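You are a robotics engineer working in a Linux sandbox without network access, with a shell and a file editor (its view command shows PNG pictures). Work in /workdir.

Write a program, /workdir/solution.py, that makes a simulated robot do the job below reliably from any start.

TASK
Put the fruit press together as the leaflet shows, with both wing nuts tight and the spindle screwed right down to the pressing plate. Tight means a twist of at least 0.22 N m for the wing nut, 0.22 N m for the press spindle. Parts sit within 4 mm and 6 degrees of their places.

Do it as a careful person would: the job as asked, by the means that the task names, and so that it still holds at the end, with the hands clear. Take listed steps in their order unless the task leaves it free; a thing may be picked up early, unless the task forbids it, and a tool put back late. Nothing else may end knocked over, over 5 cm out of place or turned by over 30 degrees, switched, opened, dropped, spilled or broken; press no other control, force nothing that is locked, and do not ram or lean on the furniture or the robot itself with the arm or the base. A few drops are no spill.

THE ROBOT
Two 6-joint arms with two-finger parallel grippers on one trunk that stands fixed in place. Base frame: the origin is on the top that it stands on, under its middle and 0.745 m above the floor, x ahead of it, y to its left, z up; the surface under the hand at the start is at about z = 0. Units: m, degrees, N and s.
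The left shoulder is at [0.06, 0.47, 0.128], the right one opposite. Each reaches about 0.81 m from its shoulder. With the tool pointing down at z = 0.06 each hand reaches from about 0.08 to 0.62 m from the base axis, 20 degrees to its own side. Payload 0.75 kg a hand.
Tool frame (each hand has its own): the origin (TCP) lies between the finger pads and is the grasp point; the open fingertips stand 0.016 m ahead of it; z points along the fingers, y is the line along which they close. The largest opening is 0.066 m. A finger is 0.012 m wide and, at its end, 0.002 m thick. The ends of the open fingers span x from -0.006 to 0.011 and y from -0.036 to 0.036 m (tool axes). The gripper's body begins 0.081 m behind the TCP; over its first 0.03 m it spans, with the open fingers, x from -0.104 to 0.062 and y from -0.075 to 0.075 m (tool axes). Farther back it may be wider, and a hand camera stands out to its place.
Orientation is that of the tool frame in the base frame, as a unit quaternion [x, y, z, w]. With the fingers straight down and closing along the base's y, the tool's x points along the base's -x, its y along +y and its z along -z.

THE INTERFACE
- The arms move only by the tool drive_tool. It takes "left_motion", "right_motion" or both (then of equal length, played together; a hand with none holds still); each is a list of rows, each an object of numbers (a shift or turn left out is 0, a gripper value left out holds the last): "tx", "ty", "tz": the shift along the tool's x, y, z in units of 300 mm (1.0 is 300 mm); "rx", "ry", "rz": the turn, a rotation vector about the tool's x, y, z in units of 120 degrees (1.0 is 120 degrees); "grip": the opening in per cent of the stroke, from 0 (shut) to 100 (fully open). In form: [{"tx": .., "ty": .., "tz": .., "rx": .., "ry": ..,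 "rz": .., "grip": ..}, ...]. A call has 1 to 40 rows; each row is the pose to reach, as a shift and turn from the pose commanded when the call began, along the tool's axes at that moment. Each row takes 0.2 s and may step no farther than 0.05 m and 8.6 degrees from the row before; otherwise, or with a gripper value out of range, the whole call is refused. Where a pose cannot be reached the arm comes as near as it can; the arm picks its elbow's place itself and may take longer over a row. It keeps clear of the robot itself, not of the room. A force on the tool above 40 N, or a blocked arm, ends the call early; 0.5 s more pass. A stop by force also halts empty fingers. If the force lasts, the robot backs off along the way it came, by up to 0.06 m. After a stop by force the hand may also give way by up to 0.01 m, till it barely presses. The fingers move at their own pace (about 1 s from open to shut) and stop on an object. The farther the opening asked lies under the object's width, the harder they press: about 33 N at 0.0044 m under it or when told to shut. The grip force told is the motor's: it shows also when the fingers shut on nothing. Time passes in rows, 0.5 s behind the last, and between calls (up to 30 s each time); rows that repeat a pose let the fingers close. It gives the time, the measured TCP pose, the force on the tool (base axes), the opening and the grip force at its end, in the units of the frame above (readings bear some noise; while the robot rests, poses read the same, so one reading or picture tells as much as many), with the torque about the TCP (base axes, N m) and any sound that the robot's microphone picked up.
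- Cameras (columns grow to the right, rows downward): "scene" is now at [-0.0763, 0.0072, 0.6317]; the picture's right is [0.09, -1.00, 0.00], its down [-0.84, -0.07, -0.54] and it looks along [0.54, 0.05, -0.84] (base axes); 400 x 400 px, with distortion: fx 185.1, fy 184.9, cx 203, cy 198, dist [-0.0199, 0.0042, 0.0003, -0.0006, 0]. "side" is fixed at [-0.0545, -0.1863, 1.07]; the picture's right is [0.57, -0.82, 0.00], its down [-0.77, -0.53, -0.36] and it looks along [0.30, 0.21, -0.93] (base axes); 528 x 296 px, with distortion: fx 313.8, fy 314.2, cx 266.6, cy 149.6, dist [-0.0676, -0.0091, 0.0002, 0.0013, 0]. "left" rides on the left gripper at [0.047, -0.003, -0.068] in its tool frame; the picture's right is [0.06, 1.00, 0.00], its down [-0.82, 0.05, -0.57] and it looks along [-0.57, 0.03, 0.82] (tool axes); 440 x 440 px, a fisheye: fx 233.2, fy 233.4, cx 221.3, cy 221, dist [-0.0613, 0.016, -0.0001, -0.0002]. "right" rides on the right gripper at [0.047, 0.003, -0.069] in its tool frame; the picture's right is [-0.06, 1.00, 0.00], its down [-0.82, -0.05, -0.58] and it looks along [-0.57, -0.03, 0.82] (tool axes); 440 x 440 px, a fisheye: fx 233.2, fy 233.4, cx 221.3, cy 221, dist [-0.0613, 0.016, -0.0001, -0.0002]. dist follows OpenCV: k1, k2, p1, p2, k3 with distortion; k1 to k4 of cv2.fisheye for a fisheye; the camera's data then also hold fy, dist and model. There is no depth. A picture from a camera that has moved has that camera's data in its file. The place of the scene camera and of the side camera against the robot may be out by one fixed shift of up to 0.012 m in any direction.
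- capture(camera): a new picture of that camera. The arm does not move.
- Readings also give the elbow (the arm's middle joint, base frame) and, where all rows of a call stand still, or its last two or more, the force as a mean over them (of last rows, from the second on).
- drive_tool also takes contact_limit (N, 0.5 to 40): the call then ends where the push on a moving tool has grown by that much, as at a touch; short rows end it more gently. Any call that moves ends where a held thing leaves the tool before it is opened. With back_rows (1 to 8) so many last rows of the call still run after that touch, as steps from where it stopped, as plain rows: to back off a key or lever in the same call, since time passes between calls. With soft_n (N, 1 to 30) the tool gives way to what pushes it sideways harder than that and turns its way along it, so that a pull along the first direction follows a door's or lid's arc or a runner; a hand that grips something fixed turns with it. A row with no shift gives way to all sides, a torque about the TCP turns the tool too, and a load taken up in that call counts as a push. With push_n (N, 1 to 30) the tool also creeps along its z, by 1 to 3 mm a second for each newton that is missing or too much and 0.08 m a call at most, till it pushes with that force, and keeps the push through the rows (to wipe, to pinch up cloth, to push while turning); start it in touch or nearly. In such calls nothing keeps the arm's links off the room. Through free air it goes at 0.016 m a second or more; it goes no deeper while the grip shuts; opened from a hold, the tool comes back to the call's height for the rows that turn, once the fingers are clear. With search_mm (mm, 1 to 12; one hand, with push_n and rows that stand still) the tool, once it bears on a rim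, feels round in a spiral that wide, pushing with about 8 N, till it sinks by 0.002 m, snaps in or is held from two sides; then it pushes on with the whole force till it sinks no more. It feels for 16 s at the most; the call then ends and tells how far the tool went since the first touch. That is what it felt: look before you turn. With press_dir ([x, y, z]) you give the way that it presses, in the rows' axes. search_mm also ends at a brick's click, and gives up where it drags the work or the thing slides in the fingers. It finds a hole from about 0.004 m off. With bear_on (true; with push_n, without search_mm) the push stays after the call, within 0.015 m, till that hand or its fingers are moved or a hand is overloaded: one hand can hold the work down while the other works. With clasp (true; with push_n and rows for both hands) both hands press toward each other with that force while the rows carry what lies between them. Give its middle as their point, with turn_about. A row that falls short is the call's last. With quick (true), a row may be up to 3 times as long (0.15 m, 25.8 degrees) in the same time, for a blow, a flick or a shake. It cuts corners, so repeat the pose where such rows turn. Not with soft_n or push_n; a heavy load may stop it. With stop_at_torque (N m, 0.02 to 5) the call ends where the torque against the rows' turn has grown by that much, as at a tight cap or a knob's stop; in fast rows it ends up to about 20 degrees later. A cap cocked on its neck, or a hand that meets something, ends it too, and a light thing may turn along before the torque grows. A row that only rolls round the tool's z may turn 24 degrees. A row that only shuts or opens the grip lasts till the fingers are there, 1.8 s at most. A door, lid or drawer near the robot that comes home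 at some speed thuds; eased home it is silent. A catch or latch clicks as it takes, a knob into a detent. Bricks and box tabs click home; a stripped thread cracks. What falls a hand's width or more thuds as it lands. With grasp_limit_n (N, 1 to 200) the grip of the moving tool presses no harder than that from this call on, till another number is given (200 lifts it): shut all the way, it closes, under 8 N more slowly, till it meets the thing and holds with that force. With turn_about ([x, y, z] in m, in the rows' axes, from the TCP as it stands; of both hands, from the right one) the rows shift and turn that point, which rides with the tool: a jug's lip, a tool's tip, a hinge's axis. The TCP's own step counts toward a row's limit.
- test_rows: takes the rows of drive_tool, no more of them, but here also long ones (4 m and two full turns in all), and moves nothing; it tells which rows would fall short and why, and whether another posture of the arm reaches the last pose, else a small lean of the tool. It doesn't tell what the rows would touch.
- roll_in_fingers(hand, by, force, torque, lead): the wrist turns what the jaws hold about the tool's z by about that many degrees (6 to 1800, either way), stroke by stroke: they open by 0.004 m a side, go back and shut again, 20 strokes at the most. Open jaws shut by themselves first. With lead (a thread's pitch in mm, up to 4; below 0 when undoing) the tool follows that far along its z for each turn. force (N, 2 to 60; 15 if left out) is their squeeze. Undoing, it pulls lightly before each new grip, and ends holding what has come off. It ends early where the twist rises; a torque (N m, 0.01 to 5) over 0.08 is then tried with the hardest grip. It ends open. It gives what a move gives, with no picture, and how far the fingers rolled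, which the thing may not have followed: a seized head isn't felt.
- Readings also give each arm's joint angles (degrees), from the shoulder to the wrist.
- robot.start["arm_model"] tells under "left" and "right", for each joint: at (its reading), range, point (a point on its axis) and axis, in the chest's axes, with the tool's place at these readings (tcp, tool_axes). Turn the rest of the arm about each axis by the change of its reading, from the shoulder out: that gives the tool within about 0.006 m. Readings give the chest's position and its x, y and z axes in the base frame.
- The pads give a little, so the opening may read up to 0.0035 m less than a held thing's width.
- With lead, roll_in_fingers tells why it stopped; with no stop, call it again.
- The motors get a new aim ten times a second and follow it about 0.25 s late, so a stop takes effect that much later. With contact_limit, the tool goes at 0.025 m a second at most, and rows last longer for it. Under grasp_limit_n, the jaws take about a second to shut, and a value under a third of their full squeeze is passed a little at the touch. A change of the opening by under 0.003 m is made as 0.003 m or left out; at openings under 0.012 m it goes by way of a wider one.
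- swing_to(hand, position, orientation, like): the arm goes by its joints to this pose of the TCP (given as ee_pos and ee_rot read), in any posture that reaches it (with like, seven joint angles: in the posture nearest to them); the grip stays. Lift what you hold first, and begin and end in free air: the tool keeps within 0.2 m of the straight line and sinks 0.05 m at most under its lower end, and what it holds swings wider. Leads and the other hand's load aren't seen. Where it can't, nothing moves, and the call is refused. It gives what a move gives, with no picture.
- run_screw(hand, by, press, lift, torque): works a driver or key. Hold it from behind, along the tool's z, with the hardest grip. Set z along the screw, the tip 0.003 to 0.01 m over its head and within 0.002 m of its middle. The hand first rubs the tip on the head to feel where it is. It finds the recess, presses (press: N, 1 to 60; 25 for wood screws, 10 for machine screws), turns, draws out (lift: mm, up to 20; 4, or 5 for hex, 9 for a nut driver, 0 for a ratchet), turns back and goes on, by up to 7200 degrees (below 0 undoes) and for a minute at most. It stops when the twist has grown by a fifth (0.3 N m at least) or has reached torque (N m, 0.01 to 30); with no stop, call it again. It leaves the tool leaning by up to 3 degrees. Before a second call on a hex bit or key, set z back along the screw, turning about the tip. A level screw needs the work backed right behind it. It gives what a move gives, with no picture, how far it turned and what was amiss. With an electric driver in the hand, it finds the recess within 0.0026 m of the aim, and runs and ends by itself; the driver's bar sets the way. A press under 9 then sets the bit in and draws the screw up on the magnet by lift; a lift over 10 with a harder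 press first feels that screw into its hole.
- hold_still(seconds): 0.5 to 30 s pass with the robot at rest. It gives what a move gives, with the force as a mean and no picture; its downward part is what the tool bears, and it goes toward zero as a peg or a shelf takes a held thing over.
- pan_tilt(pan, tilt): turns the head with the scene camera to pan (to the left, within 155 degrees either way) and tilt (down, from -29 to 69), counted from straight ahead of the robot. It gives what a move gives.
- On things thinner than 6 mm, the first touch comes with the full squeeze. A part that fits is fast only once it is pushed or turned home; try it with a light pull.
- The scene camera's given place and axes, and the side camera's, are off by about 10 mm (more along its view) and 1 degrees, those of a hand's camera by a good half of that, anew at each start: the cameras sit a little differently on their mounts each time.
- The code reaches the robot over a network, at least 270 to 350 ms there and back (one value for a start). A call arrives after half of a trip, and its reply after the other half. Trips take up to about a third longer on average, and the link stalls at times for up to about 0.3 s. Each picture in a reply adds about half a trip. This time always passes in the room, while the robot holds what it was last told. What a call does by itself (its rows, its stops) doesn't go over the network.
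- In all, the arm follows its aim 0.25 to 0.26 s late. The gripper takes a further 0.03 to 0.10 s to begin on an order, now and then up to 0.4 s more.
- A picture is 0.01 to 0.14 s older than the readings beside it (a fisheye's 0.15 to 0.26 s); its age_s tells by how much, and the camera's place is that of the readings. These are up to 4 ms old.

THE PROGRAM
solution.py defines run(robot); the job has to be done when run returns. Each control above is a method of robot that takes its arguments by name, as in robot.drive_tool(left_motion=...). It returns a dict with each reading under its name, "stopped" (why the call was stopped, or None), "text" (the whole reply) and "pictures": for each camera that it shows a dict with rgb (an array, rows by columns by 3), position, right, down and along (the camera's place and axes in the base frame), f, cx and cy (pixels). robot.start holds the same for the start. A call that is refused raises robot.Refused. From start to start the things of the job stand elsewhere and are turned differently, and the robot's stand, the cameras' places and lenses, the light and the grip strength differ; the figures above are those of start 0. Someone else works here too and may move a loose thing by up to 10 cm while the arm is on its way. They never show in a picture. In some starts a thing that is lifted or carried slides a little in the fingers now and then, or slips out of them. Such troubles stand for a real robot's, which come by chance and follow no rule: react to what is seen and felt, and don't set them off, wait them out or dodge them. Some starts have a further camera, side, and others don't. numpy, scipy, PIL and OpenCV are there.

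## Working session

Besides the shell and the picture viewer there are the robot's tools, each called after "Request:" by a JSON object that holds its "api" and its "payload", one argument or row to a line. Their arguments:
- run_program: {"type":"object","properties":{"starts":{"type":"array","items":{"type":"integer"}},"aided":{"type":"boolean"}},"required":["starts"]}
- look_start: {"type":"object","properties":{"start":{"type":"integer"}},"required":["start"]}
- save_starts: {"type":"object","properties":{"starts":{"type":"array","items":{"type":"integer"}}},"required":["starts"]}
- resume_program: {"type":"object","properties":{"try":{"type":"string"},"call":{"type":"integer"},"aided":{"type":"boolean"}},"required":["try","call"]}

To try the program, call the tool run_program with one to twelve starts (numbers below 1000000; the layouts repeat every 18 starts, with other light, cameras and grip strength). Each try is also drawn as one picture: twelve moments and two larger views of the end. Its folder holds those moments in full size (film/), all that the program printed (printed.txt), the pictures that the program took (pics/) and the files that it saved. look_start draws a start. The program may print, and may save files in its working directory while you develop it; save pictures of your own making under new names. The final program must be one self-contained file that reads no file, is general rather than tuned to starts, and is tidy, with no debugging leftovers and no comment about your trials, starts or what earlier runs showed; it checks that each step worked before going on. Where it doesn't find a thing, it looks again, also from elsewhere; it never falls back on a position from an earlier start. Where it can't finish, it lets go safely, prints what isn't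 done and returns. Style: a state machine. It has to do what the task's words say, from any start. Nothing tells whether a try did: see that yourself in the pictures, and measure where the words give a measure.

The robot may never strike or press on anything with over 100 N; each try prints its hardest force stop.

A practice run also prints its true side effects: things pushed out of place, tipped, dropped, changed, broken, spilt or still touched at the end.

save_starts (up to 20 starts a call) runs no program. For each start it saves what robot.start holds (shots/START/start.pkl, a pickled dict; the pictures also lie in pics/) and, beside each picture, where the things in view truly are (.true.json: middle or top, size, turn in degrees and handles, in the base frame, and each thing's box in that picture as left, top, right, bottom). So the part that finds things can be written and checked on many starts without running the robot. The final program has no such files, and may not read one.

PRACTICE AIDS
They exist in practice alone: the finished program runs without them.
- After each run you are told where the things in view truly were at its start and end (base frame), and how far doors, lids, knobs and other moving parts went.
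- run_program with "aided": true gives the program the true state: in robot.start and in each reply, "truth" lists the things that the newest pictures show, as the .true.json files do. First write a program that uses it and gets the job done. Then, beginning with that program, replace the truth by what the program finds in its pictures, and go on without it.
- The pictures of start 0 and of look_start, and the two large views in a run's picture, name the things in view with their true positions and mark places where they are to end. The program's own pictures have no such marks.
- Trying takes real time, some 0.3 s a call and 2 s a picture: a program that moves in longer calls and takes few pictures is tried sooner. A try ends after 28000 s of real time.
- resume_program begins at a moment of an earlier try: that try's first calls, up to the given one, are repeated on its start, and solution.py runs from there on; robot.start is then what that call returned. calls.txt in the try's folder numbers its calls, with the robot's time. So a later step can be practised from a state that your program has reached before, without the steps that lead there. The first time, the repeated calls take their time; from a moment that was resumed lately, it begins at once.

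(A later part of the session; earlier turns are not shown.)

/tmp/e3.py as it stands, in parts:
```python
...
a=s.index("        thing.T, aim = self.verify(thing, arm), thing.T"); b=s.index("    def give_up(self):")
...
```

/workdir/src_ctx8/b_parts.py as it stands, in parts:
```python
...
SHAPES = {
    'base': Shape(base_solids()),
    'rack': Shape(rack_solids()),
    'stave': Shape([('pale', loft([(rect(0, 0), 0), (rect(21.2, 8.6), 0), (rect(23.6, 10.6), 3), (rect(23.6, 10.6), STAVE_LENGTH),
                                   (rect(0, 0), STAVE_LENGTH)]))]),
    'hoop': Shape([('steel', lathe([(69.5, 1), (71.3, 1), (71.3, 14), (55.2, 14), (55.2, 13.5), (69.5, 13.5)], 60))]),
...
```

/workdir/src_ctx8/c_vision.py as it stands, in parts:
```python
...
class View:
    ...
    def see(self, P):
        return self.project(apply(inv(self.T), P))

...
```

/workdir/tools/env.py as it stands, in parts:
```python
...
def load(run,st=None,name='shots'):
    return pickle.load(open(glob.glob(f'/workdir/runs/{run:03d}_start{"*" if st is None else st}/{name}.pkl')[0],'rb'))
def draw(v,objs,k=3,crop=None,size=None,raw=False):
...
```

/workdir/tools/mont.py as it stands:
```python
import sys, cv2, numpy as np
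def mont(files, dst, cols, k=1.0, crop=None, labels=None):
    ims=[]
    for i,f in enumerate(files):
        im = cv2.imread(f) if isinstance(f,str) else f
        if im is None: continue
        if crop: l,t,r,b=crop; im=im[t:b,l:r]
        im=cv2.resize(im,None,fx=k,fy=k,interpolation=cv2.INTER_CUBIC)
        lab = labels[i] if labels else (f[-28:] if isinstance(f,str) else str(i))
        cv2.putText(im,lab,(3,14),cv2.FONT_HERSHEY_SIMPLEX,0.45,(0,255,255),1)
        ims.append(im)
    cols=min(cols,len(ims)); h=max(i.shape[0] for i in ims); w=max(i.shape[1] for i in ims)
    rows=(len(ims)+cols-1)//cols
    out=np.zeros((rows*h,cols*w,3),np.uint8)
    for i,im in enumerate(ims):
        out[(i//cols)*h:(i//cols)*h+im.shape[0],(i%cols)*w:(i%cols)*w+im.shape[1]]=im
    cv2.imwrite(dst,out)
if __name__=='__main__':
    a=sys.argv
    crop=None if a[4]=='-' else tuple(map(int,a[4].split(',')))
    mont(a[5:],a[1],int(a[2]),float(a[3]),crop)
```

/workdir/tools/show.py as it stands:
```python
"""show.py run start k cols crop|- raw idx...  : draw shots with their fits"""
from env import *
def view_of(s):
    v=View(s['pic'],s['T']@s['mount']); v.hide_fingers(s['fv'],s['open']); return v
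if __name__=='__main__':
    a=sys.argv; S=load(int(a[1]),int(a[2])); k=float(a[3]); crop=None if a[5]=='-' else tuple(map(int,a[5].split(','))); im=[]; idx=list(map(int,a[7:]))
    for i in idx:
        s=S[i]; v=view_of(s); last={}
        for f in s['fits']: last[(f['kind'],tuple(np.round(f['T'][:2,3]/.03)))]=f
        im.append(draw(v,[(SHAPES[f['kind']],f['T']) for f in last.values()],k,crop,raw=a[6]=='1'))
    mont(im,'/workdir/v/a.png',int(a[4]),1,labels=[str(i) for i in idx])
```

```bash
cd /workdir; cat src/c_vision.py
```

```text
# -------------------------------------------------------------------- vision

# Colour directions that are higher on a finish than on the table, which is scaled to (1, 1, 1).
CUES = {'green': (-1, 1, 0), 'dish': (-1, 1, 0), 'brass': (0.5, 0.5, -1), 'red': (1, -1, 0)}
# Corners of the finger on the +y side at zero opening: near tip, far tip, ridge, pad root, near root.
FINGER = np.array([(9.2, 0.1, 16.4), (-0.7, -0.1, 15.2), (20.5, 28, -43), (-26.2, 6.9, -55), (19.3, 6.1, -40)]) * MM
EDGE_WORTH = 8  # the most that one straight edge counts, in points, so that short edges are not outvoted


def finger(side, opening):
    return (FINGER + [0, opening / 2, 0]) * [1, side, 1]


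def sample(image, uv):
    uv = np.asarray(uv, np.float32)
    flat = uv.reshape(-1, 2)
    padded = np.resize(flat, (len(flat) // 1024 + 1, 1024, 2))
    values = cv2.remap(image, padded, None, cv2.INTER_LINEAR)
    return values.reshape((-1,) + image.shape[2:])[:len(flat)].reshape(uv.shape[:-1] + image.shape[2:])


def ramp(value, low, high):
    return np.clip((value - low) / (high - low), 0, 1)


class View:
    """A picture with its camera's pose, its colours taken relative to the table's."""

    def __init__(self, picture, T=None):
        axes = np.c_[picture['right'], picture['down'], picture['along']]
        self.T = pose(Rotation.from_matrix(axes).as_matrix(), picture['position']) if T is None else T
        self.focal = np.array([picture['f'], picture.get('fy', picture['f'])])
        self.centre = np.array([picture['cx'], picture['cy']], float)
        self.k = np.array(picture.get('dist', np.zeros(5)), float)
        self.fisheye = picture.get('model') == 'fisheye'
        self.rgb = cv2.GaussianBlur(picture['rgb'].astype(np.float32), (0, 0), 0.6)
        v, u = np.indices(self.rgb.shape[:2])
        self.valid = np.float32(np.hypot(u - self.centre[0], v - self.centre[1]) < (230 if self.fisheye else 1e4))
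        self.valid[[0, -1]] = self.valid[:, [0, -1]] = 0
        self.balance()

    def balance(self):
        grid = np.stack(np.meshgrid(np.arange(0.05, 0.56, 0.006), np.arange(-0.5, 0.5, 0.006), [0]), -1).reshape(-1, 3)
        uv = self.see(grid)
        weight = sample(self.valid, uv) / np.sum((grid - self.T[:3, 3]) ** 2, 1)
        logs = np.log(sample(self.rgb, uv) + 3)
        tone = np.c_[logs[:, 0] - logs[:, 1], logs[:, 1] - logs[:, 2], logs[:, 1]]
        weight *= (tone[:, 0] > 0.05) & (tone[:, 1] > 0.14) & (tone[:, 2] > 3.4)
        order = np.argsort(tone, 0)
        middle = np.argmax(np.cumsum(weight[order], 0) >= weight.sum() / 2, 0)
        a, b, light = tone[order[middle, range(3)], range(3)] if weight.any() else (0.23, 0.32, 4.6)
        self.img = np.float32((self.rgb + 3) / np.exp([light + a, light, light - b]))
        logs = np.log(cv2.GaussianBlur(self.img, (0, 0), 0.6) + 0.02)
        self.red, self.yellow, self.light = logs[..., 0] - logs[..., 1], logs[..., 1] - logs[..., 2], logs[..., 1]

    def hide_fingers(self, mount, opening):
        t = np.linspace(0, 1, 12)[:, None]
        for side in (1, -1):
            near, far, ridge, root, _ = apply(inv(mount), finger(side, opening))
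            top, inner = self.project(near + 0.85 * t * (ridge - near)), self.project(far + t * (root - far))
            outer = self.centre[0] + 400 * side
            outline = np.int32(np.r_[top[::-1], inner, [[inner[-1, 0], 500], [outer, 500], [outer, top[-1, 1] - 25]]])
            cv2.fillPoly(self.valid, [outline], 0)
            cv2.polylines(self.valid, [outline], True, 0, 3)
        self.balance()

    def hide(self, P):
        """Leave out the part of the picture that these points span."""
        cv2.fillConvexPoly(self.valid, cv2.convexHull(np.int32(np.round(self.see(P)))), 0)

    def without(self, hulls):
        view = copy.copy(self)
        view.valid = self.valid.copy()
        for P in hulls:
            view.hide(P)
        return view

    def project(self, P):
        """Pixels of points in the camera's frame."""
        k = self.k
        if self.fisheye:
            r = np.hypot(P[..., 0], P[..., 1]) + 1e-12
            t = np.minimum(np.arctan2(r, P[..., 2]), 1.5)
            t = t * (1 + t ** 2 * (k[0] + t ** 2 * (k[1] + t ** 2 * (k[2] + t ** 2 * k[3]))))
            return P[..., :2] * (t / r)[..., None] * self.focal + self.centre
        x, y = (np.clip(P[..., i] / np.maximum(P[..., 2], 1e-6), -1.6, 1.6) for i in (0, 1))
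        r2 = x * x + y * y
        g = 1 + r2 * (k[0] + r2 * (k[1] + r2 * k[4])) + 2 * k[2] * y + 2 * k[3] * x
        return np.stack([x * g + k[3] * r2, y * g + k[2] * r2], -1) * self.focal + self.centre

    def see(self, P):
        return self.project(apply(inv(self.T), P))

    def across(self, T, E):
        """Pixels and outward pixel normals of the edge points E at the pose T in the camera's frame."""
        uv = self.project(apply(T, E['P']))
        along, out = (self.project(apply(T, E['P'] + 1e-5 * E[name])) - uv for name in ('D', 'out'))
        normal = along[:, ::-1] * [1, -1] / (norm(along, axis=1, keepdims=True) + 1e-12)
        return uv, normal * np.where(np.sum(normal * out, 1) < 0, -1, 1)[:, None]

    def steps(self, uv, normal, E, reach):
        """Offsets and strengths of the colour steps along each normal, and which points are in view."""
        s = np.arange(-reach - 1.25, reach + 1.3, 0.5)
        line = uv[:, None] + s[:, None] * normal[:, None]
        side = (normal[:, ::-1] * [1, -1])[:, None]
        colour = sum(sample(self.img, line + k * side) for k in (-1, 0, 1)) / 3
        valid = sample(self.valid, line) > 0.99
        valid = valid[:, :-3] & valid[:, 3:]
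        drop = (colour[:, :-3] - colour[:, 3:])
        step = np.where(E['cue'].any(1)[:, None], np.einsum('nsc,nc->ns', drop, E['cue']), norm(drop, axis=2) / 1.73)
        a, b, c = step[:, :-2], step[:, 1:-1], step[:, 2:]
        peak = (b > a) & (b >= c) & (b > 0) & valid[:, :-2] & valid[:, 2:]
        offset = s[1:-4] + 0.75 + np.clip(0.25 * (a - c) / np.minimum(a - 2 * b + c, -1e-6), -0.5, 0.5)
        contrast = (b / ((colour[:, 1:-4] + colour[:, 4:-1]).mean(2) / 2 + 0.22)) ** 2
        strength = np.where(peak, contrast / (contrast + 0.07 ** 2), 0)
        strength[E['pale']] *= ramp(colour[E['pale'], :-5, 0], 0.4, 0.65)
        best = np.argsort(-strength, 1)[:, :5]
        return np.take_along_axis(offset, best, 1), np.take_along_axis(strength, best, 1), valid[:, valid.shape[1] // 2]


def outline(shape, view, T, others=(), spacing=0.014):
    """The edge points of a shape at T in the camera's frame, each with its colour cue and weight."""
    E = shape.edges(inv(T)[:3, 3], spacing)
    for other, U in others:
        U = inv(U) @ view.T
        E = pick(E, other.depth(U[:3, 3], apply(U @ T, E['P'])) > 0.995)
    E['cue'], E['w'] = np.zeros((len(E['P']), 3)), np.where(E['rim'], 1.0, 0.5)
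    for finish, cue in CUES.items():
        E['cue'][(E['finish'] == finish) & E['free']] = cue
    E['pale'] = (E['finish'] == 'pale') & E['rim']
    inside = (E['finish'] == 'dish') & ~E['free']
    top1, top2 = E['N1'][:, 2] > 0.9, E['N2'][:, 2] > 0.9
    E['cue'][inside], E['w'][inside] = Y, 0.5 * (top1 | top2)[inside]
    E['out'][inside] = np.where(top1[:, None], E['N2'], E['N1'])[inside]
    E['w'] *= np.minimum(1, EDGE_WORTH / np.bincount(E['index'])[E['index']])
    return pick(E, E['w'] > 0)


def nearest_step(offset, strength, expected, width, floor):
    w = strength * np.exp(-0.5 * ((offset - expected[:, None]) / width) ** 2)
    total = w.sum(1)
    return (w * offset).sum(1) / (total + 1e-12), total / (total + floor)


def scout(J, offset, strength, weight, sigma):
    """The parameters that meet the most edges, sought by sampling over their whole spread."""
    rng, bins = np.random.default_rng(0), np.arange(-40, 40.1, 0.5)
    centres, spread = np.zeros((1, len(sigma))), 1.3 * np.asarray(sigma, float)
    for width, kept in ((1.8, 60), (1.3, 15), (0.9, 1)):
        table = (strength[..., None] * np.exp(-0.5 * ((offset[..., None] - bins) / width) ** 2)).max(1) * weight[:, None]
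        x = np.r_[centres, np.repeat(centres, 1800 // len(centres), 0) + spread * rng.normal(size=(1800, len(sigma)))]
        met = table[np.arange(len(J)), np.clip(np.int32(2 * x @ J.T + 80.5), 0, 160)].sum(1) / weight.sum()
        centres, spread = x[np.argsort(0.004 * np.sum((x / sigma) ** 2, 1) - met)[:kept]], spread * 0.35
    return centres[0]


def adjust(terms, sigma, reaches, wide=False):
    """Find the parameters x (zero mean, spread sigma) that lay model edges on the pictures' edges.

    A term is (view, pose in the camera's frame as a function of x, edges as a function of that pose).
    Returns x and, for each term, the share of its edges that is met and their number."""
    x = np.zeros(len(sigma))
    prior = np.diag(np.asarray(sigma, float) ** -2)
    for reach in reaches:
        rows, start = [], x
        for k, (view, where, edges) in enumerate(terms):
            T = where(x)
            E = edges(T)
            uv, normal = view.across(T, E)
            moved = [where(x + 1e-3 * e) for e in np.eye(len(x))]
            J = np.stack([np.sum((view.project(apply(U, E['P'])) - uv) * normal, 1) / 1e-3 for U in moved], 1)
            rows.append((J, *view.steps(uv, normal, E, reach), E['w'], np.full(len(uv), k)))
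        J, offset, strength, seen, weight, term = map(np.concatenate, zip(*rows))
        if not seen.any():
            return x, np.zeros(len(terms)), np.zeros(len(terms))
        if wide:
            x, wide = scout(J, offset, strength, weight * seen, sigma), False
            continue
        for width in (0.4 * reach,) * 4 + (0.28 * reach,) * 4:
            expected = J @ (x - start)
            found, trust = nearest_step(offset, strength, expected, width, 0.08)
            Jw = J.T * trust * weight / (1 + 0.4 * reach) ** 2
            x = x + np.linalg.solve(Jw @ J + prior, Jw @ (found - expected) - prior @ x)
    met = nearest_step(offset, strength, J @ (x - start), 0.8, 0.3)[1]
    count = np.bincount(term, weight * seen, len(terms))
    return x, np.bincount(term, weight * met * seen, len(terms)) / np.maximum(count, 1), count


def fit(view, shape, T, sigma, reaches=(16, 3, 2), others=(), pivot=None, spacing=0.014):
    """Refine a shape's pose; sigma is its spread in mm and degrees, in the frame `pivot`.

    Returns the pose, the share of its edge points that the picture meets, and their number."""
    pivot = shift(T[:3, 3]) if pivot is None else pivot
    moved = lambda x: pivot @ nudge(x) @ inv(pivot) @ T
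    term = view, lambda x: inv(view.T) @ moved(x), lambda U: outline(shape, view, U, others, spacing)
    x, score, count = adjust([term], sigma, reaches, reaches[0] > 10)
    return moved(x), score[0], count[0]


def fit_mount(picture, mount, opening):
    """The hand camera's pose in the tool's frame, from the open fingers' edges."""
    rows = []
    for side in (1, -1):
        corner = finger(side, opening)
        for a, b, span, n, out, cue, w in ((0, 2, (0.03, 0.85), 40, (1, 0.3, 0.5), -1, 1), (0, 1, (0.15, 0.85), 10, (0, -1, 1), -1, 1.5),
                                           (1, 3, (0.03, 0.9), 50, (-0.3, -1, 0), -1, 1), (0, 4, (0.1, 0.9), 30, (1, -1, 0), 0, 0.5)):
            line = corner[b] - corner[a]
            rows += [(corner[a] + t * line, unit(line), np.multiply(out, [1, side, 1]), [cue / 3] * 3, w, False) for t in np.linspace(*span, n)]
    E = dict(zip(('P', 'D', 'out', 'cue', 'w', 'pale'), map(np.array, zip(*rows))))
    term = View(picture), lambda x: inv(mount @ nudge(x)), lambda T: E
    x, score, _ = adjust([term], [5, 5, 5, 0.5, 0.5, 0.5], (36, 22, 12, 6, 3, 2))
    return mount @ nudge(x), score[0]


def colour_map(view, colour):
    """How well each pixel matches a colour, from 0 to 1."""
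    red, yellow, light = view.red, view.yellow, view.light
    if colour == 'green':
        return ramp(-red, 0.15, 0.3) * ramp(yellow - red, -0.05, 0.05)
    if colour == 'wood':
        return ramp(red, 0.02, 0.08) * ramp(-light, 0.1, 0.3) * ramp(-red, -0.32, -0.22)
    if colour == 'pale':
        return ramp(light, -0.1, 0.2) * ramp(yellow, -0.06, 0.0)
    if colour == 'steel':
        return ramp(-red - yellow, 0.05, 0.18) * ramp(red, -0.35, -0.25) * ramp(light, -0.6, -0.3)
    if colour == 'brass':
        return ramp(yellow, 0.08, 0.3) * ramp(red, -0.05, 0.03) * ramp(light, -1.1, -0.7)
    if colour == 'clay':
        return ramp(red, 0.12, 0.22)
    return ramp(red, 0.15, 0.45)


def search(view, kind, centre, span, step, yaws=(0,), count=1, apart=0.03, keep=None):
    """The best places for a kind of thing around a centre: a list of (score, pose on the table)."""
    pad = int(max(norm(probe[3], axis=1).max() for probe in PROBES[kind]) * MM / step) + 2
    xs, ys = (c + step * np.arange(-int(s / step) - pad, int(s / step) + pad + 1) for c, s in zip(centre, span))
    grid = np.stack(np.meshgrid(xs, ys, [0.0], indexing='ij'), -1)[:, :, 0]
    layers = [(sample((2 * colour_map(view, colour) - 1) * view.valid, view.see(grid + z * MM * Z)), weight / len(points), np.array(points) * MM)
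              for colour, weight, z, points in PROBES[kind]]
    grid = grid[pad:-pad, pad:-pad]
    scores = np.zeros((len(yaws),) + grid.shape[:2], np.float32)
    for score, yaw in zip(scores, yaws):
        for layer, weight, points in layers:
            for i, j in np.int32(np.round(points @ turn(Z, yaw)[:2, :2].T / step)) + pad:
                score += weight * layer[i:i + grid.shape[0], j:j + grid.shape[1]]
    best, found = scores.max(0) / sum(abs(probe[1]) for probe in PROBES[kind]), []
    if keep is not None:
        best[~keep(grid)] = -1
    for _ in range(count):
        i, j = np.unravel_index(best.argmax(), best.shape)
        found.append((float(best[i, j]), placed(*grid[i, j, :2], yaws[scores[:, i, j].argmax()])))
        best[norm(grid - grid[i, j], axis=2) < apart] = -1
    return found


def match(view, shape, poses, reach=0.015):
    """Of these poses, each free to slide a little on the table, the one whose silhouette covers the shape's colours best."""
    solids = [(finish, grid.reshape(-1, 3) * MM) for finish, grid in shape.solids if finish != 'hole']
    middle = apply(poses[0], np.concatenate([P for _, P in solids]).mean(0))
    pixels = (view.see(middle + MM * np.array([X, Y])) - view.see(middle)).T / MM
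    outlines = [[view.see(apply(T, P)) for _, P in solids] for T in poses]
    spread, slide = np.concatenate(sum(outlines, [])), int(min(reach * norm(pixels, 2), 40)) + 1
    corner = np.floor(spread.min(0)) - 4
    size = np.int32(np.minimum(spread.max(0) - corner + 5, 400))
    window = np.stack(np.meshgrid(*(c - slide + np.arange(n + 2 * slide) for c, n in zip(corner, size))), -1)
    maps = {finish: sample((2 * colour_map(view, finish) - 1) * view.valid, window) for finish, _ in solids}
    best = -1, None
    for T, outline in zip(poses, outlines):
        masks = {finish: np.zeros(size[::-1], np.float32) for finish in maps}
        for (finish, _), uv in zip(solids, outline):
            for other, mask in masks.items():
                cv2.fillConvexPoly(mask, cv2.convexHull(np.int32(8 * (uv - corner))), float(other == finish), shift=3)
        templates = {finish: 2 * mask - cv2.dilate(mask, np.ones((5, 5))) for finish, mask in masks.items()}
        scores = sum(cv2.matchTemplate(maps[finish], template, cv2.TM_CCORR) for finish, template in templates.items())
        _, score, _, at = cv2.minMaxLoc(scores / (sum(abs(template).sum() for template in templates.values()) + 1))
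        if score > best[0]:
            best = score, shift([*np.linalg.solve(pixels, np.array(at) - slide), 0]) @ T
    return best
```

```bash
cd /workdir/tools; python - <<'E'
from env import *
S=load(20,57)
for i in (101,102,103,105,131,132,133):
    s=S[i]
    print(i,s['hand'],np.round(s['T'][:3,3],3),[(t['name'] if 'name' in t else t, ) for t in []])
    for t in s['truth'] or []:
        if 'nut' in str(t): print('   ',t)
E
python show.py 20 57 1.1 3 - 0 101 102 103 105 131 132
```

```text
101 right [0.32 0.15 0.21] []
    {'name': 'wing nut', 'centre': [0.547, 0.045, 0.009], 'size': [0.042, 0.018, 0.023], 'yaw': 54.0, 'tilt': 90, 'foot_top_z': [0.0, 0.018]}
102 left [0.34 0.14 0.27] []
    {'name': 'wing nut', 'centre': [0.547, 0.045, 0.009], 'size': [0.042, 0.018, 0.023], 'yaw': 54.0, 'tilt': 90, 'foot_top_z': [0.0, 0.018]}
103 left [0.38 0.21 0.2 ] []
    {'name': 'wing nut', 'centre': [0.547, 0.045, 0.009], 'size': [0.042, 0.018, 0.023], 'yaw': 54.0, 'tilt': 90, 'foot_top_z': [0.0, 0.018]}
105 left [0.32 0.12 0.22] []
    {'name': 'wing nut', 'centre': [0.547, 0.045, 0.009], 'size': [0.042, 0.018, 0.023], 'yaw': 54.0, 'tilt': 90, 'foot_top_z': [0.0, 0.018]}
131 left [0.32 0.12 0.22] []
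    {'name': 'wing nut', 'centre': [0.547, 0.045, 0.009], 'size': [0.042, 0.018, 0.023], 'yaw': 54.0, 'tilt': 90, 'foot_top_z': [0.0, 0.018]}
132 left [0.42 0.25 0.21] []
    {'name': 'wing nut', 'centre': [0.547, 0.045, 0.009], 'size': [0.042, 0.018, 0.023], 'yaw': 54.0, 'tilt': 90, 'foot_top_z': [0.0, 0.018]}
133 left [0.32 0.12 0.22] []
    {'name': 'wing nut', 'centre': [0.547, 0.045, 0.009], 'size': [0.042, 0.018, 0.023], 'yaw': 54.0, 'tilt': 90, 'foot_top_z': [0.0, 0.018]}
```

View /workdir/v/a.png

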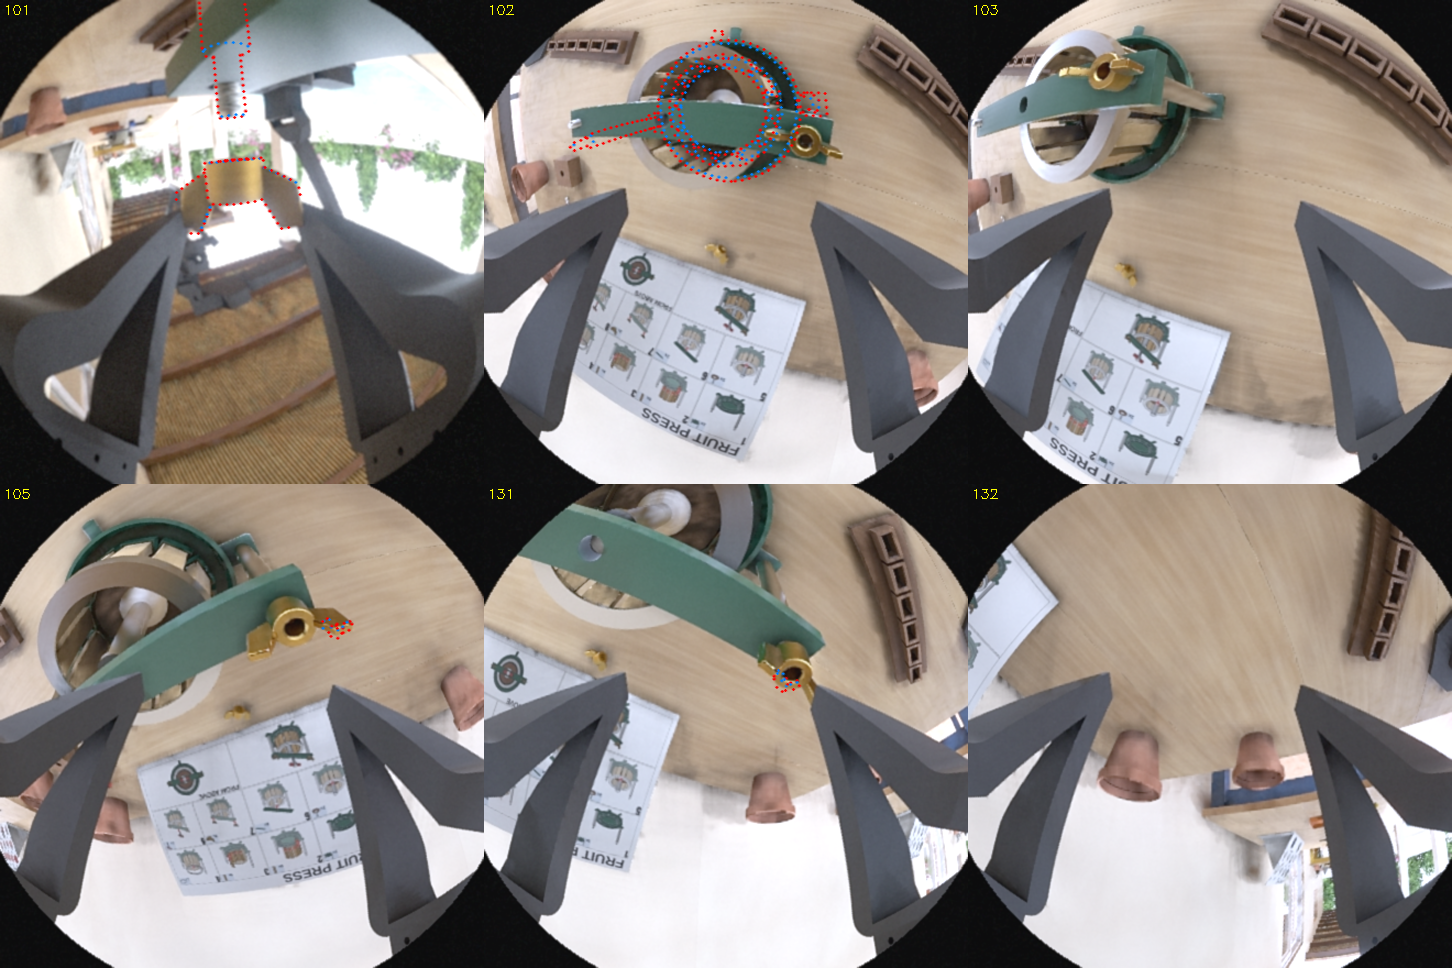

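```bash
cd /workdir; ls -l --time-style=full-iso runs/020_start48/log.txt runs/020_start59/log.txt runs/020_start59/film.png | cut -c30-; L=runs/020_start56/log.txt; n=$(grep -n "CHECKPOINT spindle" $L | head -1 | cut -d: -f1); sed -n "$n,\$p" $L | cut -c1-150 | grep -v "settle\|way" | head -110
```

```text
954 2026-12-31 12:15:11.692230118 +0000 runs/020_start48/log.txt
424 1970-01-01 00:00:00.000000000 +0000 runs/020_start59/film.png
331 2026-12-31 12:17:44.224706318 +0000 runs/020_start59/log.txt
CHECKPOINT spindle call 630 clock 1312.5
PICK spindle [ 371.7  -523.41    8.88] cost 30.792 detours True right hold 5.4 lean 102 [ -9.19  -4.25 141.68  -1.7   26.32   1.93]
  fit 139 spindle 0.60 n81 [-0.78 -0.38  0.11] [ 0.09 -0.42 -0.06]
  table at -0.2 [-0.53 -0.63  0.65] [-1.2, 0.0, 3.8]
  gripped 10.5 31.1 [-0.15  1.5   0.57]
  fit 140 spindle 0.53 n56 [-0.08  0.14 -0.06] [-0.14 -0.05 -0.02]
  fit 140 spindle 0.53 n56 [-0.08  0.14 -0.06] [-0.14 -0.05 -0.02]
PUT spindle cost 16.45 spot [ 361.06 -332.81    7.52] [ 20.87   5.57 128.53  18.3   34.28 -53.21]
   route 2 short 2.4
  fit 141 spindle 0.47 n56 [-0.06 -0.04 -0.05] [ 0.3  -0.04  0.12]
  fit 141 spindle 0.47 n56 [-0.06 -0.04 -0.05] [ 0.3  -0.04  0.12]
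  fit 142 spindle 0.63 n84 [-0.66 -1.16 -1.09] [-2.17 -5.63  1.16]
PICK spindle [ 381.84 -296.84    9.81] cost 1.941 detours False right hold 1.0 lean -90 [ 25.42  19.19 107.35  16.91  58.76  43.59]
  fit 143 spindle 0.60 n76 [-0.83  1.22  0.11] [-0.65  0.17 -0.66]
  table at 2.1 [0.68 0.41 2.03] [-3.0, -0.6, -1.3]
  gripped 15.6 31.0 [-0.48 -1.01  1.84]
  fit 144 spindle 0.48 n51 [0.02 0.58 0.03] [ 1.48  0.01 -0.29]
  fit 144 spindle 0.48 n51 [0.02 0.58 0.03] [ 1.48  0.01 -0.29]
PUT spindle cost 1.279 goal [ 267.92 -100.09  149.3 ] [ 33.24  22.02 101.22  81.97 104.67 -33.77]
  fit 145 spindle 0.48 n50 [0.02 0.08 0.03] [ 0.19  0.01 -0.1 ]
  fit 145 spindle 0.48 n50 [0.02 0.08 0.03] [ 0.19  0.01 -0.1 ]
  fit 145 beam 0.58 n3 [-0.03  0.    0.  ] [-0.   -0.   -0.02]
  lower aim 6.7 0 [-0.05  0.19 12.92] [-1.2, -1.9, 7.3]
  lower aim 6.7 0.002 [ 0.66  0.77 13.05] [2.7, 1.8, 0.6]
  lower aim 6.7 0.003 [ 0.11 -0.19 13.22] [4.4, -0.3, 2.6]
  fit 146 spindle 0.43 n50 [ 0.04 -0.08  0.06] [-0.21  0.03 -0.03]
  fit 146 spindle 0.43 n50 [ 0.04 -0.08  0.06] [-0.21  0.03 -0.03]
  fit 146 beam 0.58 n3 [ 0.15 -0.   -0.01] [0.   0.   0.03]
  lower aim 6.7 0 [-0.57 -0.34 12.96] [-1.9, -3.1, 6.5]
  lower aim 6.7 0.002 [ 0.63  0.59 13.18] [2.8, 0.5, 1.9]
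  lower aim 6.7 0.003 [ 0.39  0.14 13.06] [3.6, 0.4, 0.2]
  fit 147 spindle 0.44 n49 [ 0.03 -0.03  0.05] [-0.18  0.02 -0.03]
  fit 147 spindle 0.44 n49 [ 0.03 -0.03  0.05] [-0.18  0.02 -0.03]
  fit 147 beam 0.57 n3 [-0.03  0.    0.  ] [ 0.   -0.    0.03]
  lower aim 6.7 0 [ 0.94  0.91 13.02] [0.2, -2.3, 6.4]
  lower aim 6.7 0.002 [ 0.35  0.72 13.16] [4.0, 1.6, 1.3]
  lower aim 6.7 0.003 [ 0.2   0.79 13.16] [3.6, 1.0, 0.9]
  fit 148 spindle 0.43 n48 [ 0.03 -0.04  0.04] [-0.31  0.02 -0.03]
  fit 148 spindle 0.43 n48 [ 0.03 -0.04  0.04] [-0.31  0.02 -0.03]
  fit 148 beam 0.52 n3 [ 0.2  -0.   -0.01] [-0.    0.   -0.01]
  lower aim 6.7 0 [ 0.31  0.75 12.97] [0.9, -2.1, 6.6]
  lower aim 6.7 0.002 [ 0.38  1.01 13.08] [4.6, 0.3, 0.7]
  lower aim 6.7 0.003 [-0.37 -0.41 12.97] [1.8, -1.7, 2.7]
  fit 149 spindle 0.41 n48 [ 0.03 -0.03  0.04] [-0.12  0.02 -0.03]
  fit 149 spindle 0.41 n48 [ 0.03 -0.03  0.04] [-0.12  0.02 -0.03]
  fit 149 beam 0.57 n3 [ 0.2  -0.   -0.01] [-0.    0.   -0.01]
  lower aim 6.7 0 [ 0.36  0.8  13.14] [1.0, -2.5, 5.6]
  lower aim 6.7 0.002 [ 0.47  0.95 13.16] [5.3, 2.3, 0.4]
  lower aim 6.7 0.003 [-0.04 -0.41 12.93] [3.6, -0.2, 1.5]
  fit 150 spindle 0.35 n50 [ 0.02 -0.07  0.02] [-0.53  0.01  0.12]
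  fit 150 spindle 0.35 n50 [ 0.02 -0.07  0.02] [-0.53  0.01  0.12]
  fit 150 beam 0.58 n3 [ 0.08 -0.   -0.  ] [0. 0. 0.]
  lower aim 6.7 0 [ 0.19  0.42 13.53] [0.8, -2.9, 7.7]
  lower aim 6.7 0.002 [ 0.28  0.98 13.58] [4.8, 1.0, 1.5]
  lower aim 6.7 0.003 [-0.64 -0.23 13.7 ] [3.4, -0.2, 1.9]
  fit 151 spindle 0.31 n49 [ 0.02 -0.27  0.02] [-0.73  0.    0.19]
  fit 151 spindle 0.31 n49 [ 0.02 -0.27  0.02] [-0.73  0.    0.19]
  fit 151 beam 0.49 n3 [-0.01 -0.    0.  ] [-0. -0. -0.]
  lower aim 6.7 0 [ 0.08  0.34 13.74] [-0.7, -1.9, 6.9]
  lower aim 6.7 0.002 [ 0.72  1.15 13.6 ] [4.2, 2.6, 2.7]
  lower aim 6.7 0.003 [ 0.33  0.79 13.49] [2.8, 0.2, 2.4]
  fit 152 spindle 0.29 n49 [ 0.02 -0.2   0.02] [-0.47  0.    0.19]
  fit 152 spindle 0.29 n49 [ 0.02 -0.2   0.02] [-0.47  0.    0.19]
  fit 152 beam 0.46 n5 [-0.04 -0.07 -0.01] [ 0.   -0.    0.02]
  lower aim 6.7 0 [-0.16  0.45 13.58] [-1.1, -1.7, 7.0]
  lower aim 6.7 0.002 [ 0.36  1.17 13.61] [5.4, 2.6, 1.6]
  lower aim 6.7 0.003 [ 2.13 -1.74  7.42] [5.6, 1.8, -2.1]
  lower aim -3.0 0 [2.59 0.66 0.53] [2.4, 0.5, 4.3]
  fit 153 spindle 0.28 n46 [ 0.01 -0.48  0.02] [-1.3   0.    0.26]
  fit 153 spindle 0.28 n46 [ 0.01 -0.48  0.02] [-1.3   0.    0.26]
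  lowered [2.59 0.66 0.53] tilt 0.7
  fit 154 spindle 0.68 n72 [ 0.29  0.42 -0.09] [0.14 0.7  1.77]
PLACED spindle [-0.23  0.51 -0.09] tilt 0.7 clock 1487.3
CHECKPOINT spindle_wind call 716 clock 1487.3
  fit 155 spindle 0.65 n86 [0.07 0.96 0.7 ] [-0.07 -0.02  1.02]
  fit 156 spindle 0.63 n128 [1.03 0.6  0.4 ] [-0.08  0.14 -0.54]
STROKE spindle left 10.3 sweep 180 cost 0.0 [  60.68   12.95   77.04    0.17   90.04 -152.05]
  turned 180.7 twist 0.14 dz -0.9 open 16.0 [3.5, 6.6, -1.0]
  fit 157 spindle 0.63 n128 [0.5  0.29 0.15] [-0.04  0.09  0.19]
STROKE spindle left 9.6 sweep 180 cost 0.0 [  60.59   13.06   76.96   -0.     89.94 -150.99]
  turned 179.4 twist 0.09 dz -0.8 open 16.3 [2.3, 4.8, -0.2]
  fit 158 spindle 0.66 n126 [ 0.37  0.38 -0.06] [-0.04  0.09 -0.03]
STROKE spindle left 8.6 sweep 180 cost 0.0 [  60.69   12.85   77.24   -0.05   89.72 -151.55]
  turned 180.0 twist 0.07 dz -0.9 open 16.7 [-0.3, -2.2, 4.5]
  fit 159 spindle 0.64 n127 [ 0.21 -0.03 -0.15] [-0.02  0.07  0.09]
STROKE spindle left 7.6 sweep 180 cost 0.0 [  60.69   13.02   77.23   -0.02   89.64 -151.98]
  turned 180.1 twist 0.15 dz -1.0 open 16.3 [0.0, -0.2, 6.1]
  fit 160 spindle 0.65 n127 [0.08 0.04 0.02] [-0.02  0.06  0.09]
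STROKE spindle left 6.8 sweep 180 cost 0.0 [  60.64   13.22   77.37    0.08   89.59 -151.47]
  turned 179.8 twist 0.13 dz -0.5 open 16.0 [3.2, 5.0, 0.0]
  fit 161 spindle 0.65 n125 [0.16 0.11 0.43] [-0.03  0.06  0.09]
STROKE spindle left 6.3 sweep 180 cost 0.0 [  60.55   13.06   77.46    0.07   89.36 -151.84]
  turned 179.7 twist 0.12 dz -1.0 open 16.7 [-0.5, 0.9, 3.4]
  fit 162 spindle 0.64 n126 [ 0.03  0.14 -0.32] [-0.02  0.07 -0.09]
STROKE spindle left 5.1 sweep 180 cost 0.0 [  60.61   12.99   77.71    0.07   89.44 -152.28]
  turned 180.3 twist 0.12 dz -0.8 open 16.7 [0.9, 2.2, 9.3]
  fit 163 spindle 0.65 n126 [ 0.07 -0.07  0.1 ] [ 0.01  0.1  -0.41]
STROKE spindle left 4.3 sweep 180 cost 0.0 [  60.59   13.15   77.81   -0.02   89.22 -151.76]
  turned 180.1 twist 0.13 dz -0.5 open 16.3 [1.7, 4.3, -0.7]
  fit 164 spindle 0.66 n128 [-0.25 -0.03  0.15] [-0.02  0.09  0.26]
STROKE spindle left 3.6 sweep 180 cost 0.0 [  60.6    12.89   78.27   -0.12   88.79 -150.99]
  turned 179.4 twist 0.14 dz -0.9 open 16.3 [0.2, -0.9, 9.3]
  fit 165 spindle 0.63 n127 [ 0.08  0.22 -0.08] [-0.03  0.13 -0.17]
STROKE spindle left 2.7 sweep 180 cost 0.0 [  60.68   13.09   78.18    0.13   88.69 -152.27]
  turned 180.0 twist 0.09 dz -1.0 open 16.3 [2.2, 3.4, -0.3]
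  fit 166 spindle 0.63 n126 [0.03 0.54 0.22] [-0.01  0.05  0.12]
STROKE spindle left 2.0 sweep 180 cost 0.0 [  60.73   13.01   78.35   -0.04   88.46 -151.98]
  turned 179.6 twist 0.09 dz -1.0 open 16.3 [-1.3, -2.3, 3.4]
  fit 167 spindle 0.63 n125 [ 0.29 -0.05  0.01] [-0.02  0.03 -0.  ]
STROKE spindle left 1.1 sweep 180 cost 0.0 [  60.68   13.09   78.36   -0.12   88.49 -152.27]
```

```bash
cd /workdir/tools; python show.py 20 56 1.1 3 - 0 143 144 145 152 153 154
```

```text
(no output)
```

View /workdir/v/a.png

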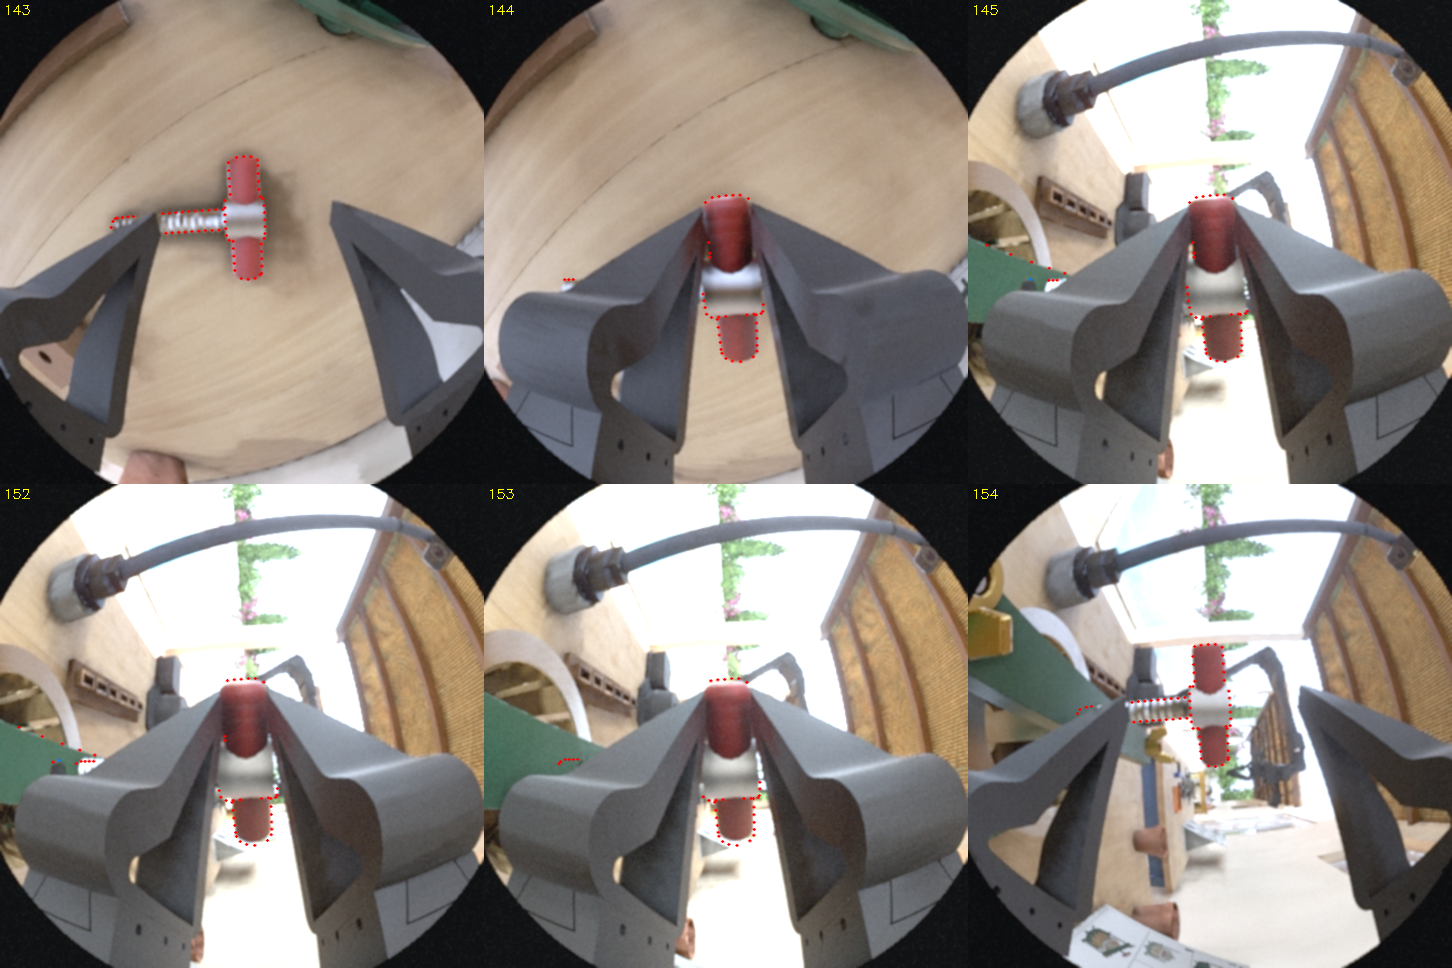

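```bash
cd /workdir; for r in 016 017 020; do for d in runs/${r}_start*; do L=$d/log.txt; n=$(grep -n "CHECKPOINT spindle " $L | head -1 | cut -d: -f1); [ -z "$n" ] && continue; echo "$d: $(sed -n "$n,\$p" $L | sed '/CHECKPOINT spindle_wind/q' | awk '/^PICK/{printf "%s h%s l%s | ", $(NF-13)=="left"?"":"", "", ""; match($0,/(left|right) hold [0-9.]+ lean -?[0-9]+/); printf "%s ; ", substr($0,RSTART,RLENGTH)} /gripped/{printf "w%s ", $2} /lower aim 6.7/{c++} /^  lowered/{s=$0} END{printf " pushes=%d %s", c, s}')"; done; done
```

```text
runs/016_start10:  h l | right hold 4.4 lean 102 ;  h l | left hold 9.4 lean -120 ;  h l | left hold 9.4 lean -120 ;  h l | left hold 9.4 lean -120 ;  h l | left hold 9.4 lean -120 ;  h l | left hold 9.4 lean -120 ;  h l | left hold 9.4 lean -120 ;  h l | left hold 9.4 lean -120 ;  pushes=0 
runs/016_start11:  h l | right hold 4.0 lean -90 ; w15.2  pushes=1   lowered [ 0.46 -0.74  0.66] tilt 0.4
runs/016_start12:  h l | right hold 4.0 lean -90 ; w14.8  pushes=2   lowered [-0.71  0.69  1.  ] tilt 0.5
runs/016_start13:  h l | right hold 1.4 lean 60 ; w16.6  h l | right hold 1.4 lean 60 ; w10.6  pushes=8   lowered [ 1.48 -1.98 -0.11] tilt 0.4
runs/016_start16:  h l | right hold 1.4 lean 60 ; w14.0  h l | right hold 1.4 lean 60 ; w16.3  h l | right hold 1.4 lean 60 ; w15.0  h l | right hold 0.3 lean 53 ; w10.6  pushes=2   lowered [ 0.24 -0.04  1.03] tilt 0.6
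runs/016_start17:  h l | right hold 4.0 lean 90 ; w14.8  pushes=1   lowered [ 0.93  0.28 -0.3 ] tilt 0.4
runs/016_start19:  h l | right hold 6.1 lean -85 ; w10.6  pushes=0 
runs/016_start20:  h l | right hold 2.3 lean 85 ; w10.5  pushes=0 
runs/016_start21:  h l | right hold 3.1 lean 85 ; w10.5  pushes=0 
runs/017_start36:  h l | right hold 10.0 lean 72 ; w15.0  pushes=1   lowered [0.84 0.43 0.31] tilt 0.6
runs/017_start38:  h l | right hold 1.0 lean 90 ; w15.8  pushes=1   lowered [ 0.02  0.52 -0.13] tilt 0.2
runs/017_start40:  h l | right hold 1.0 lean 90 ; w15.8  pushes=2   lowered [ 0.17 -0.13  1.11] tilt 0.3
runs/017_start41:  h l | right hold 1.0 lean -90 ; w16.6  pushes=1   lowered [ 1.06 -1.14  0.3 ] tilt 0.2
runs/017_start42:  h l | right hold 1.0 lean -90 ; w16.4  pushes=4   lowered [ 0.96 -0.33  0.26] tilt 0.5
runs/017_start43:  h l | right hold 1.3 lean 70 ; w10.4  pushes=2   lowered [-1.09  0.38  0.39] tilt 0.4
runs/017_start44:  h l | right hold 1.0 lean 90 ; w12.2  pushes=1   lowered [-0.61  0.34  0.5 ] tilt 0.5
runs/017_start46:  h l | right hold 1.0 lean 90 ; w14.7  pushes=2   lowered [0.84 2.45 0.22] tilt 0.5
runs/020_start48:  h l | right hold 1.0 lean -90 ; w15.5  pushes=3   lowered [-2.4   1.72  0.72] tilt 0.9
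runs/020_start49:  h l | right hold 1.0 lean -90 ; w16.0  pushes=2   lowered [-1.06 -0.63  1.63] tilt 0.6
runs/020_start50:  h l | right hold 1.0 lean -90 ; w16.0  pushes=6   lowered [ 0.21 -2.28  0.12] tilt 0.2
runs/020_start51:  h l | right hold 1.0 lean -90 ; w15.4  pushes=2   lowered [ 0.89 -1.32  0.08] tilt 0.2
runs/020_start52:  h l | right hold 1.0 lean 90 ; w14.7  pushes=1   lowered [ 0.54  0.28 -0.83] tilt 0.6
runs/020_start53:  h l | right hold 1.0 lean 90 ; w15.0  pushes=2   lowered [-0.85 -0.06  2.87] tilt 0.3
runs/020_start54:  h l | right hold 1.0 lean 90 ; w14.8  pushes=1   lowered [1.22 1.52 0.21] tilt 0.3
runs/020_start55:  h l | right hold 1.0 lean -90 ; w16.5  pushes=1   lowered [0.26 0.33 0.73] tilt 0.5
runs/020_start56:  h l | right hold 5.4 lean 102 ; w10.5  h l | right hold 1.0 lean -90 ; w15.6  pushes=24   lowered [2.59 0.66 0.53] tilt 0.7
runs/020_start58:  h l | right hold 1.0 lean 90 ; w14.8  pushes=2   lowered [-0.28 -1.02 -0.21] tilt 0.3
runs/020_start59:  h l | right hold 1.0 lean -90 ; w16.0  pushes=10   lowered [0.03 0.62 1.  ] tilt 0.6
```

```bash
cd /workdir/tools; cat > sp1.py <<'E'
from env import *
from show import view_of
im=[];lab=[]
for run,st in [(20,56),(20,59),(20,50),(17,42),(20,52),(20,55)]:
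    S=load(run,st)
    idx=[i for i,s in enumerate(S) if any(f['kind']=='spindle' for f in s['fits']) and any(f['kind']=='beam' for f in s['fits']) and s['open']<0.02]
    for i in (idx[0],idx[-1]):
        s=S[i]; v=view_of(s); last={f['kind']:f for f in s['fits']}
        tip=last['spindle']['T'][:3,3]; c=v.see(tip)
        l,t=np.clip(c-[45,35],0,[350,370])
        im.append(draw(v,[(SHAPES[k],f['T']) for k,f in last.items()],4,(l,t,l+90,t+70))); lab.append(f'{st}:{i}')
mont(im,'/workdir/v/a.png',4,1,labels=lab)
E
python sp1.py
```

```text
(no output)
```

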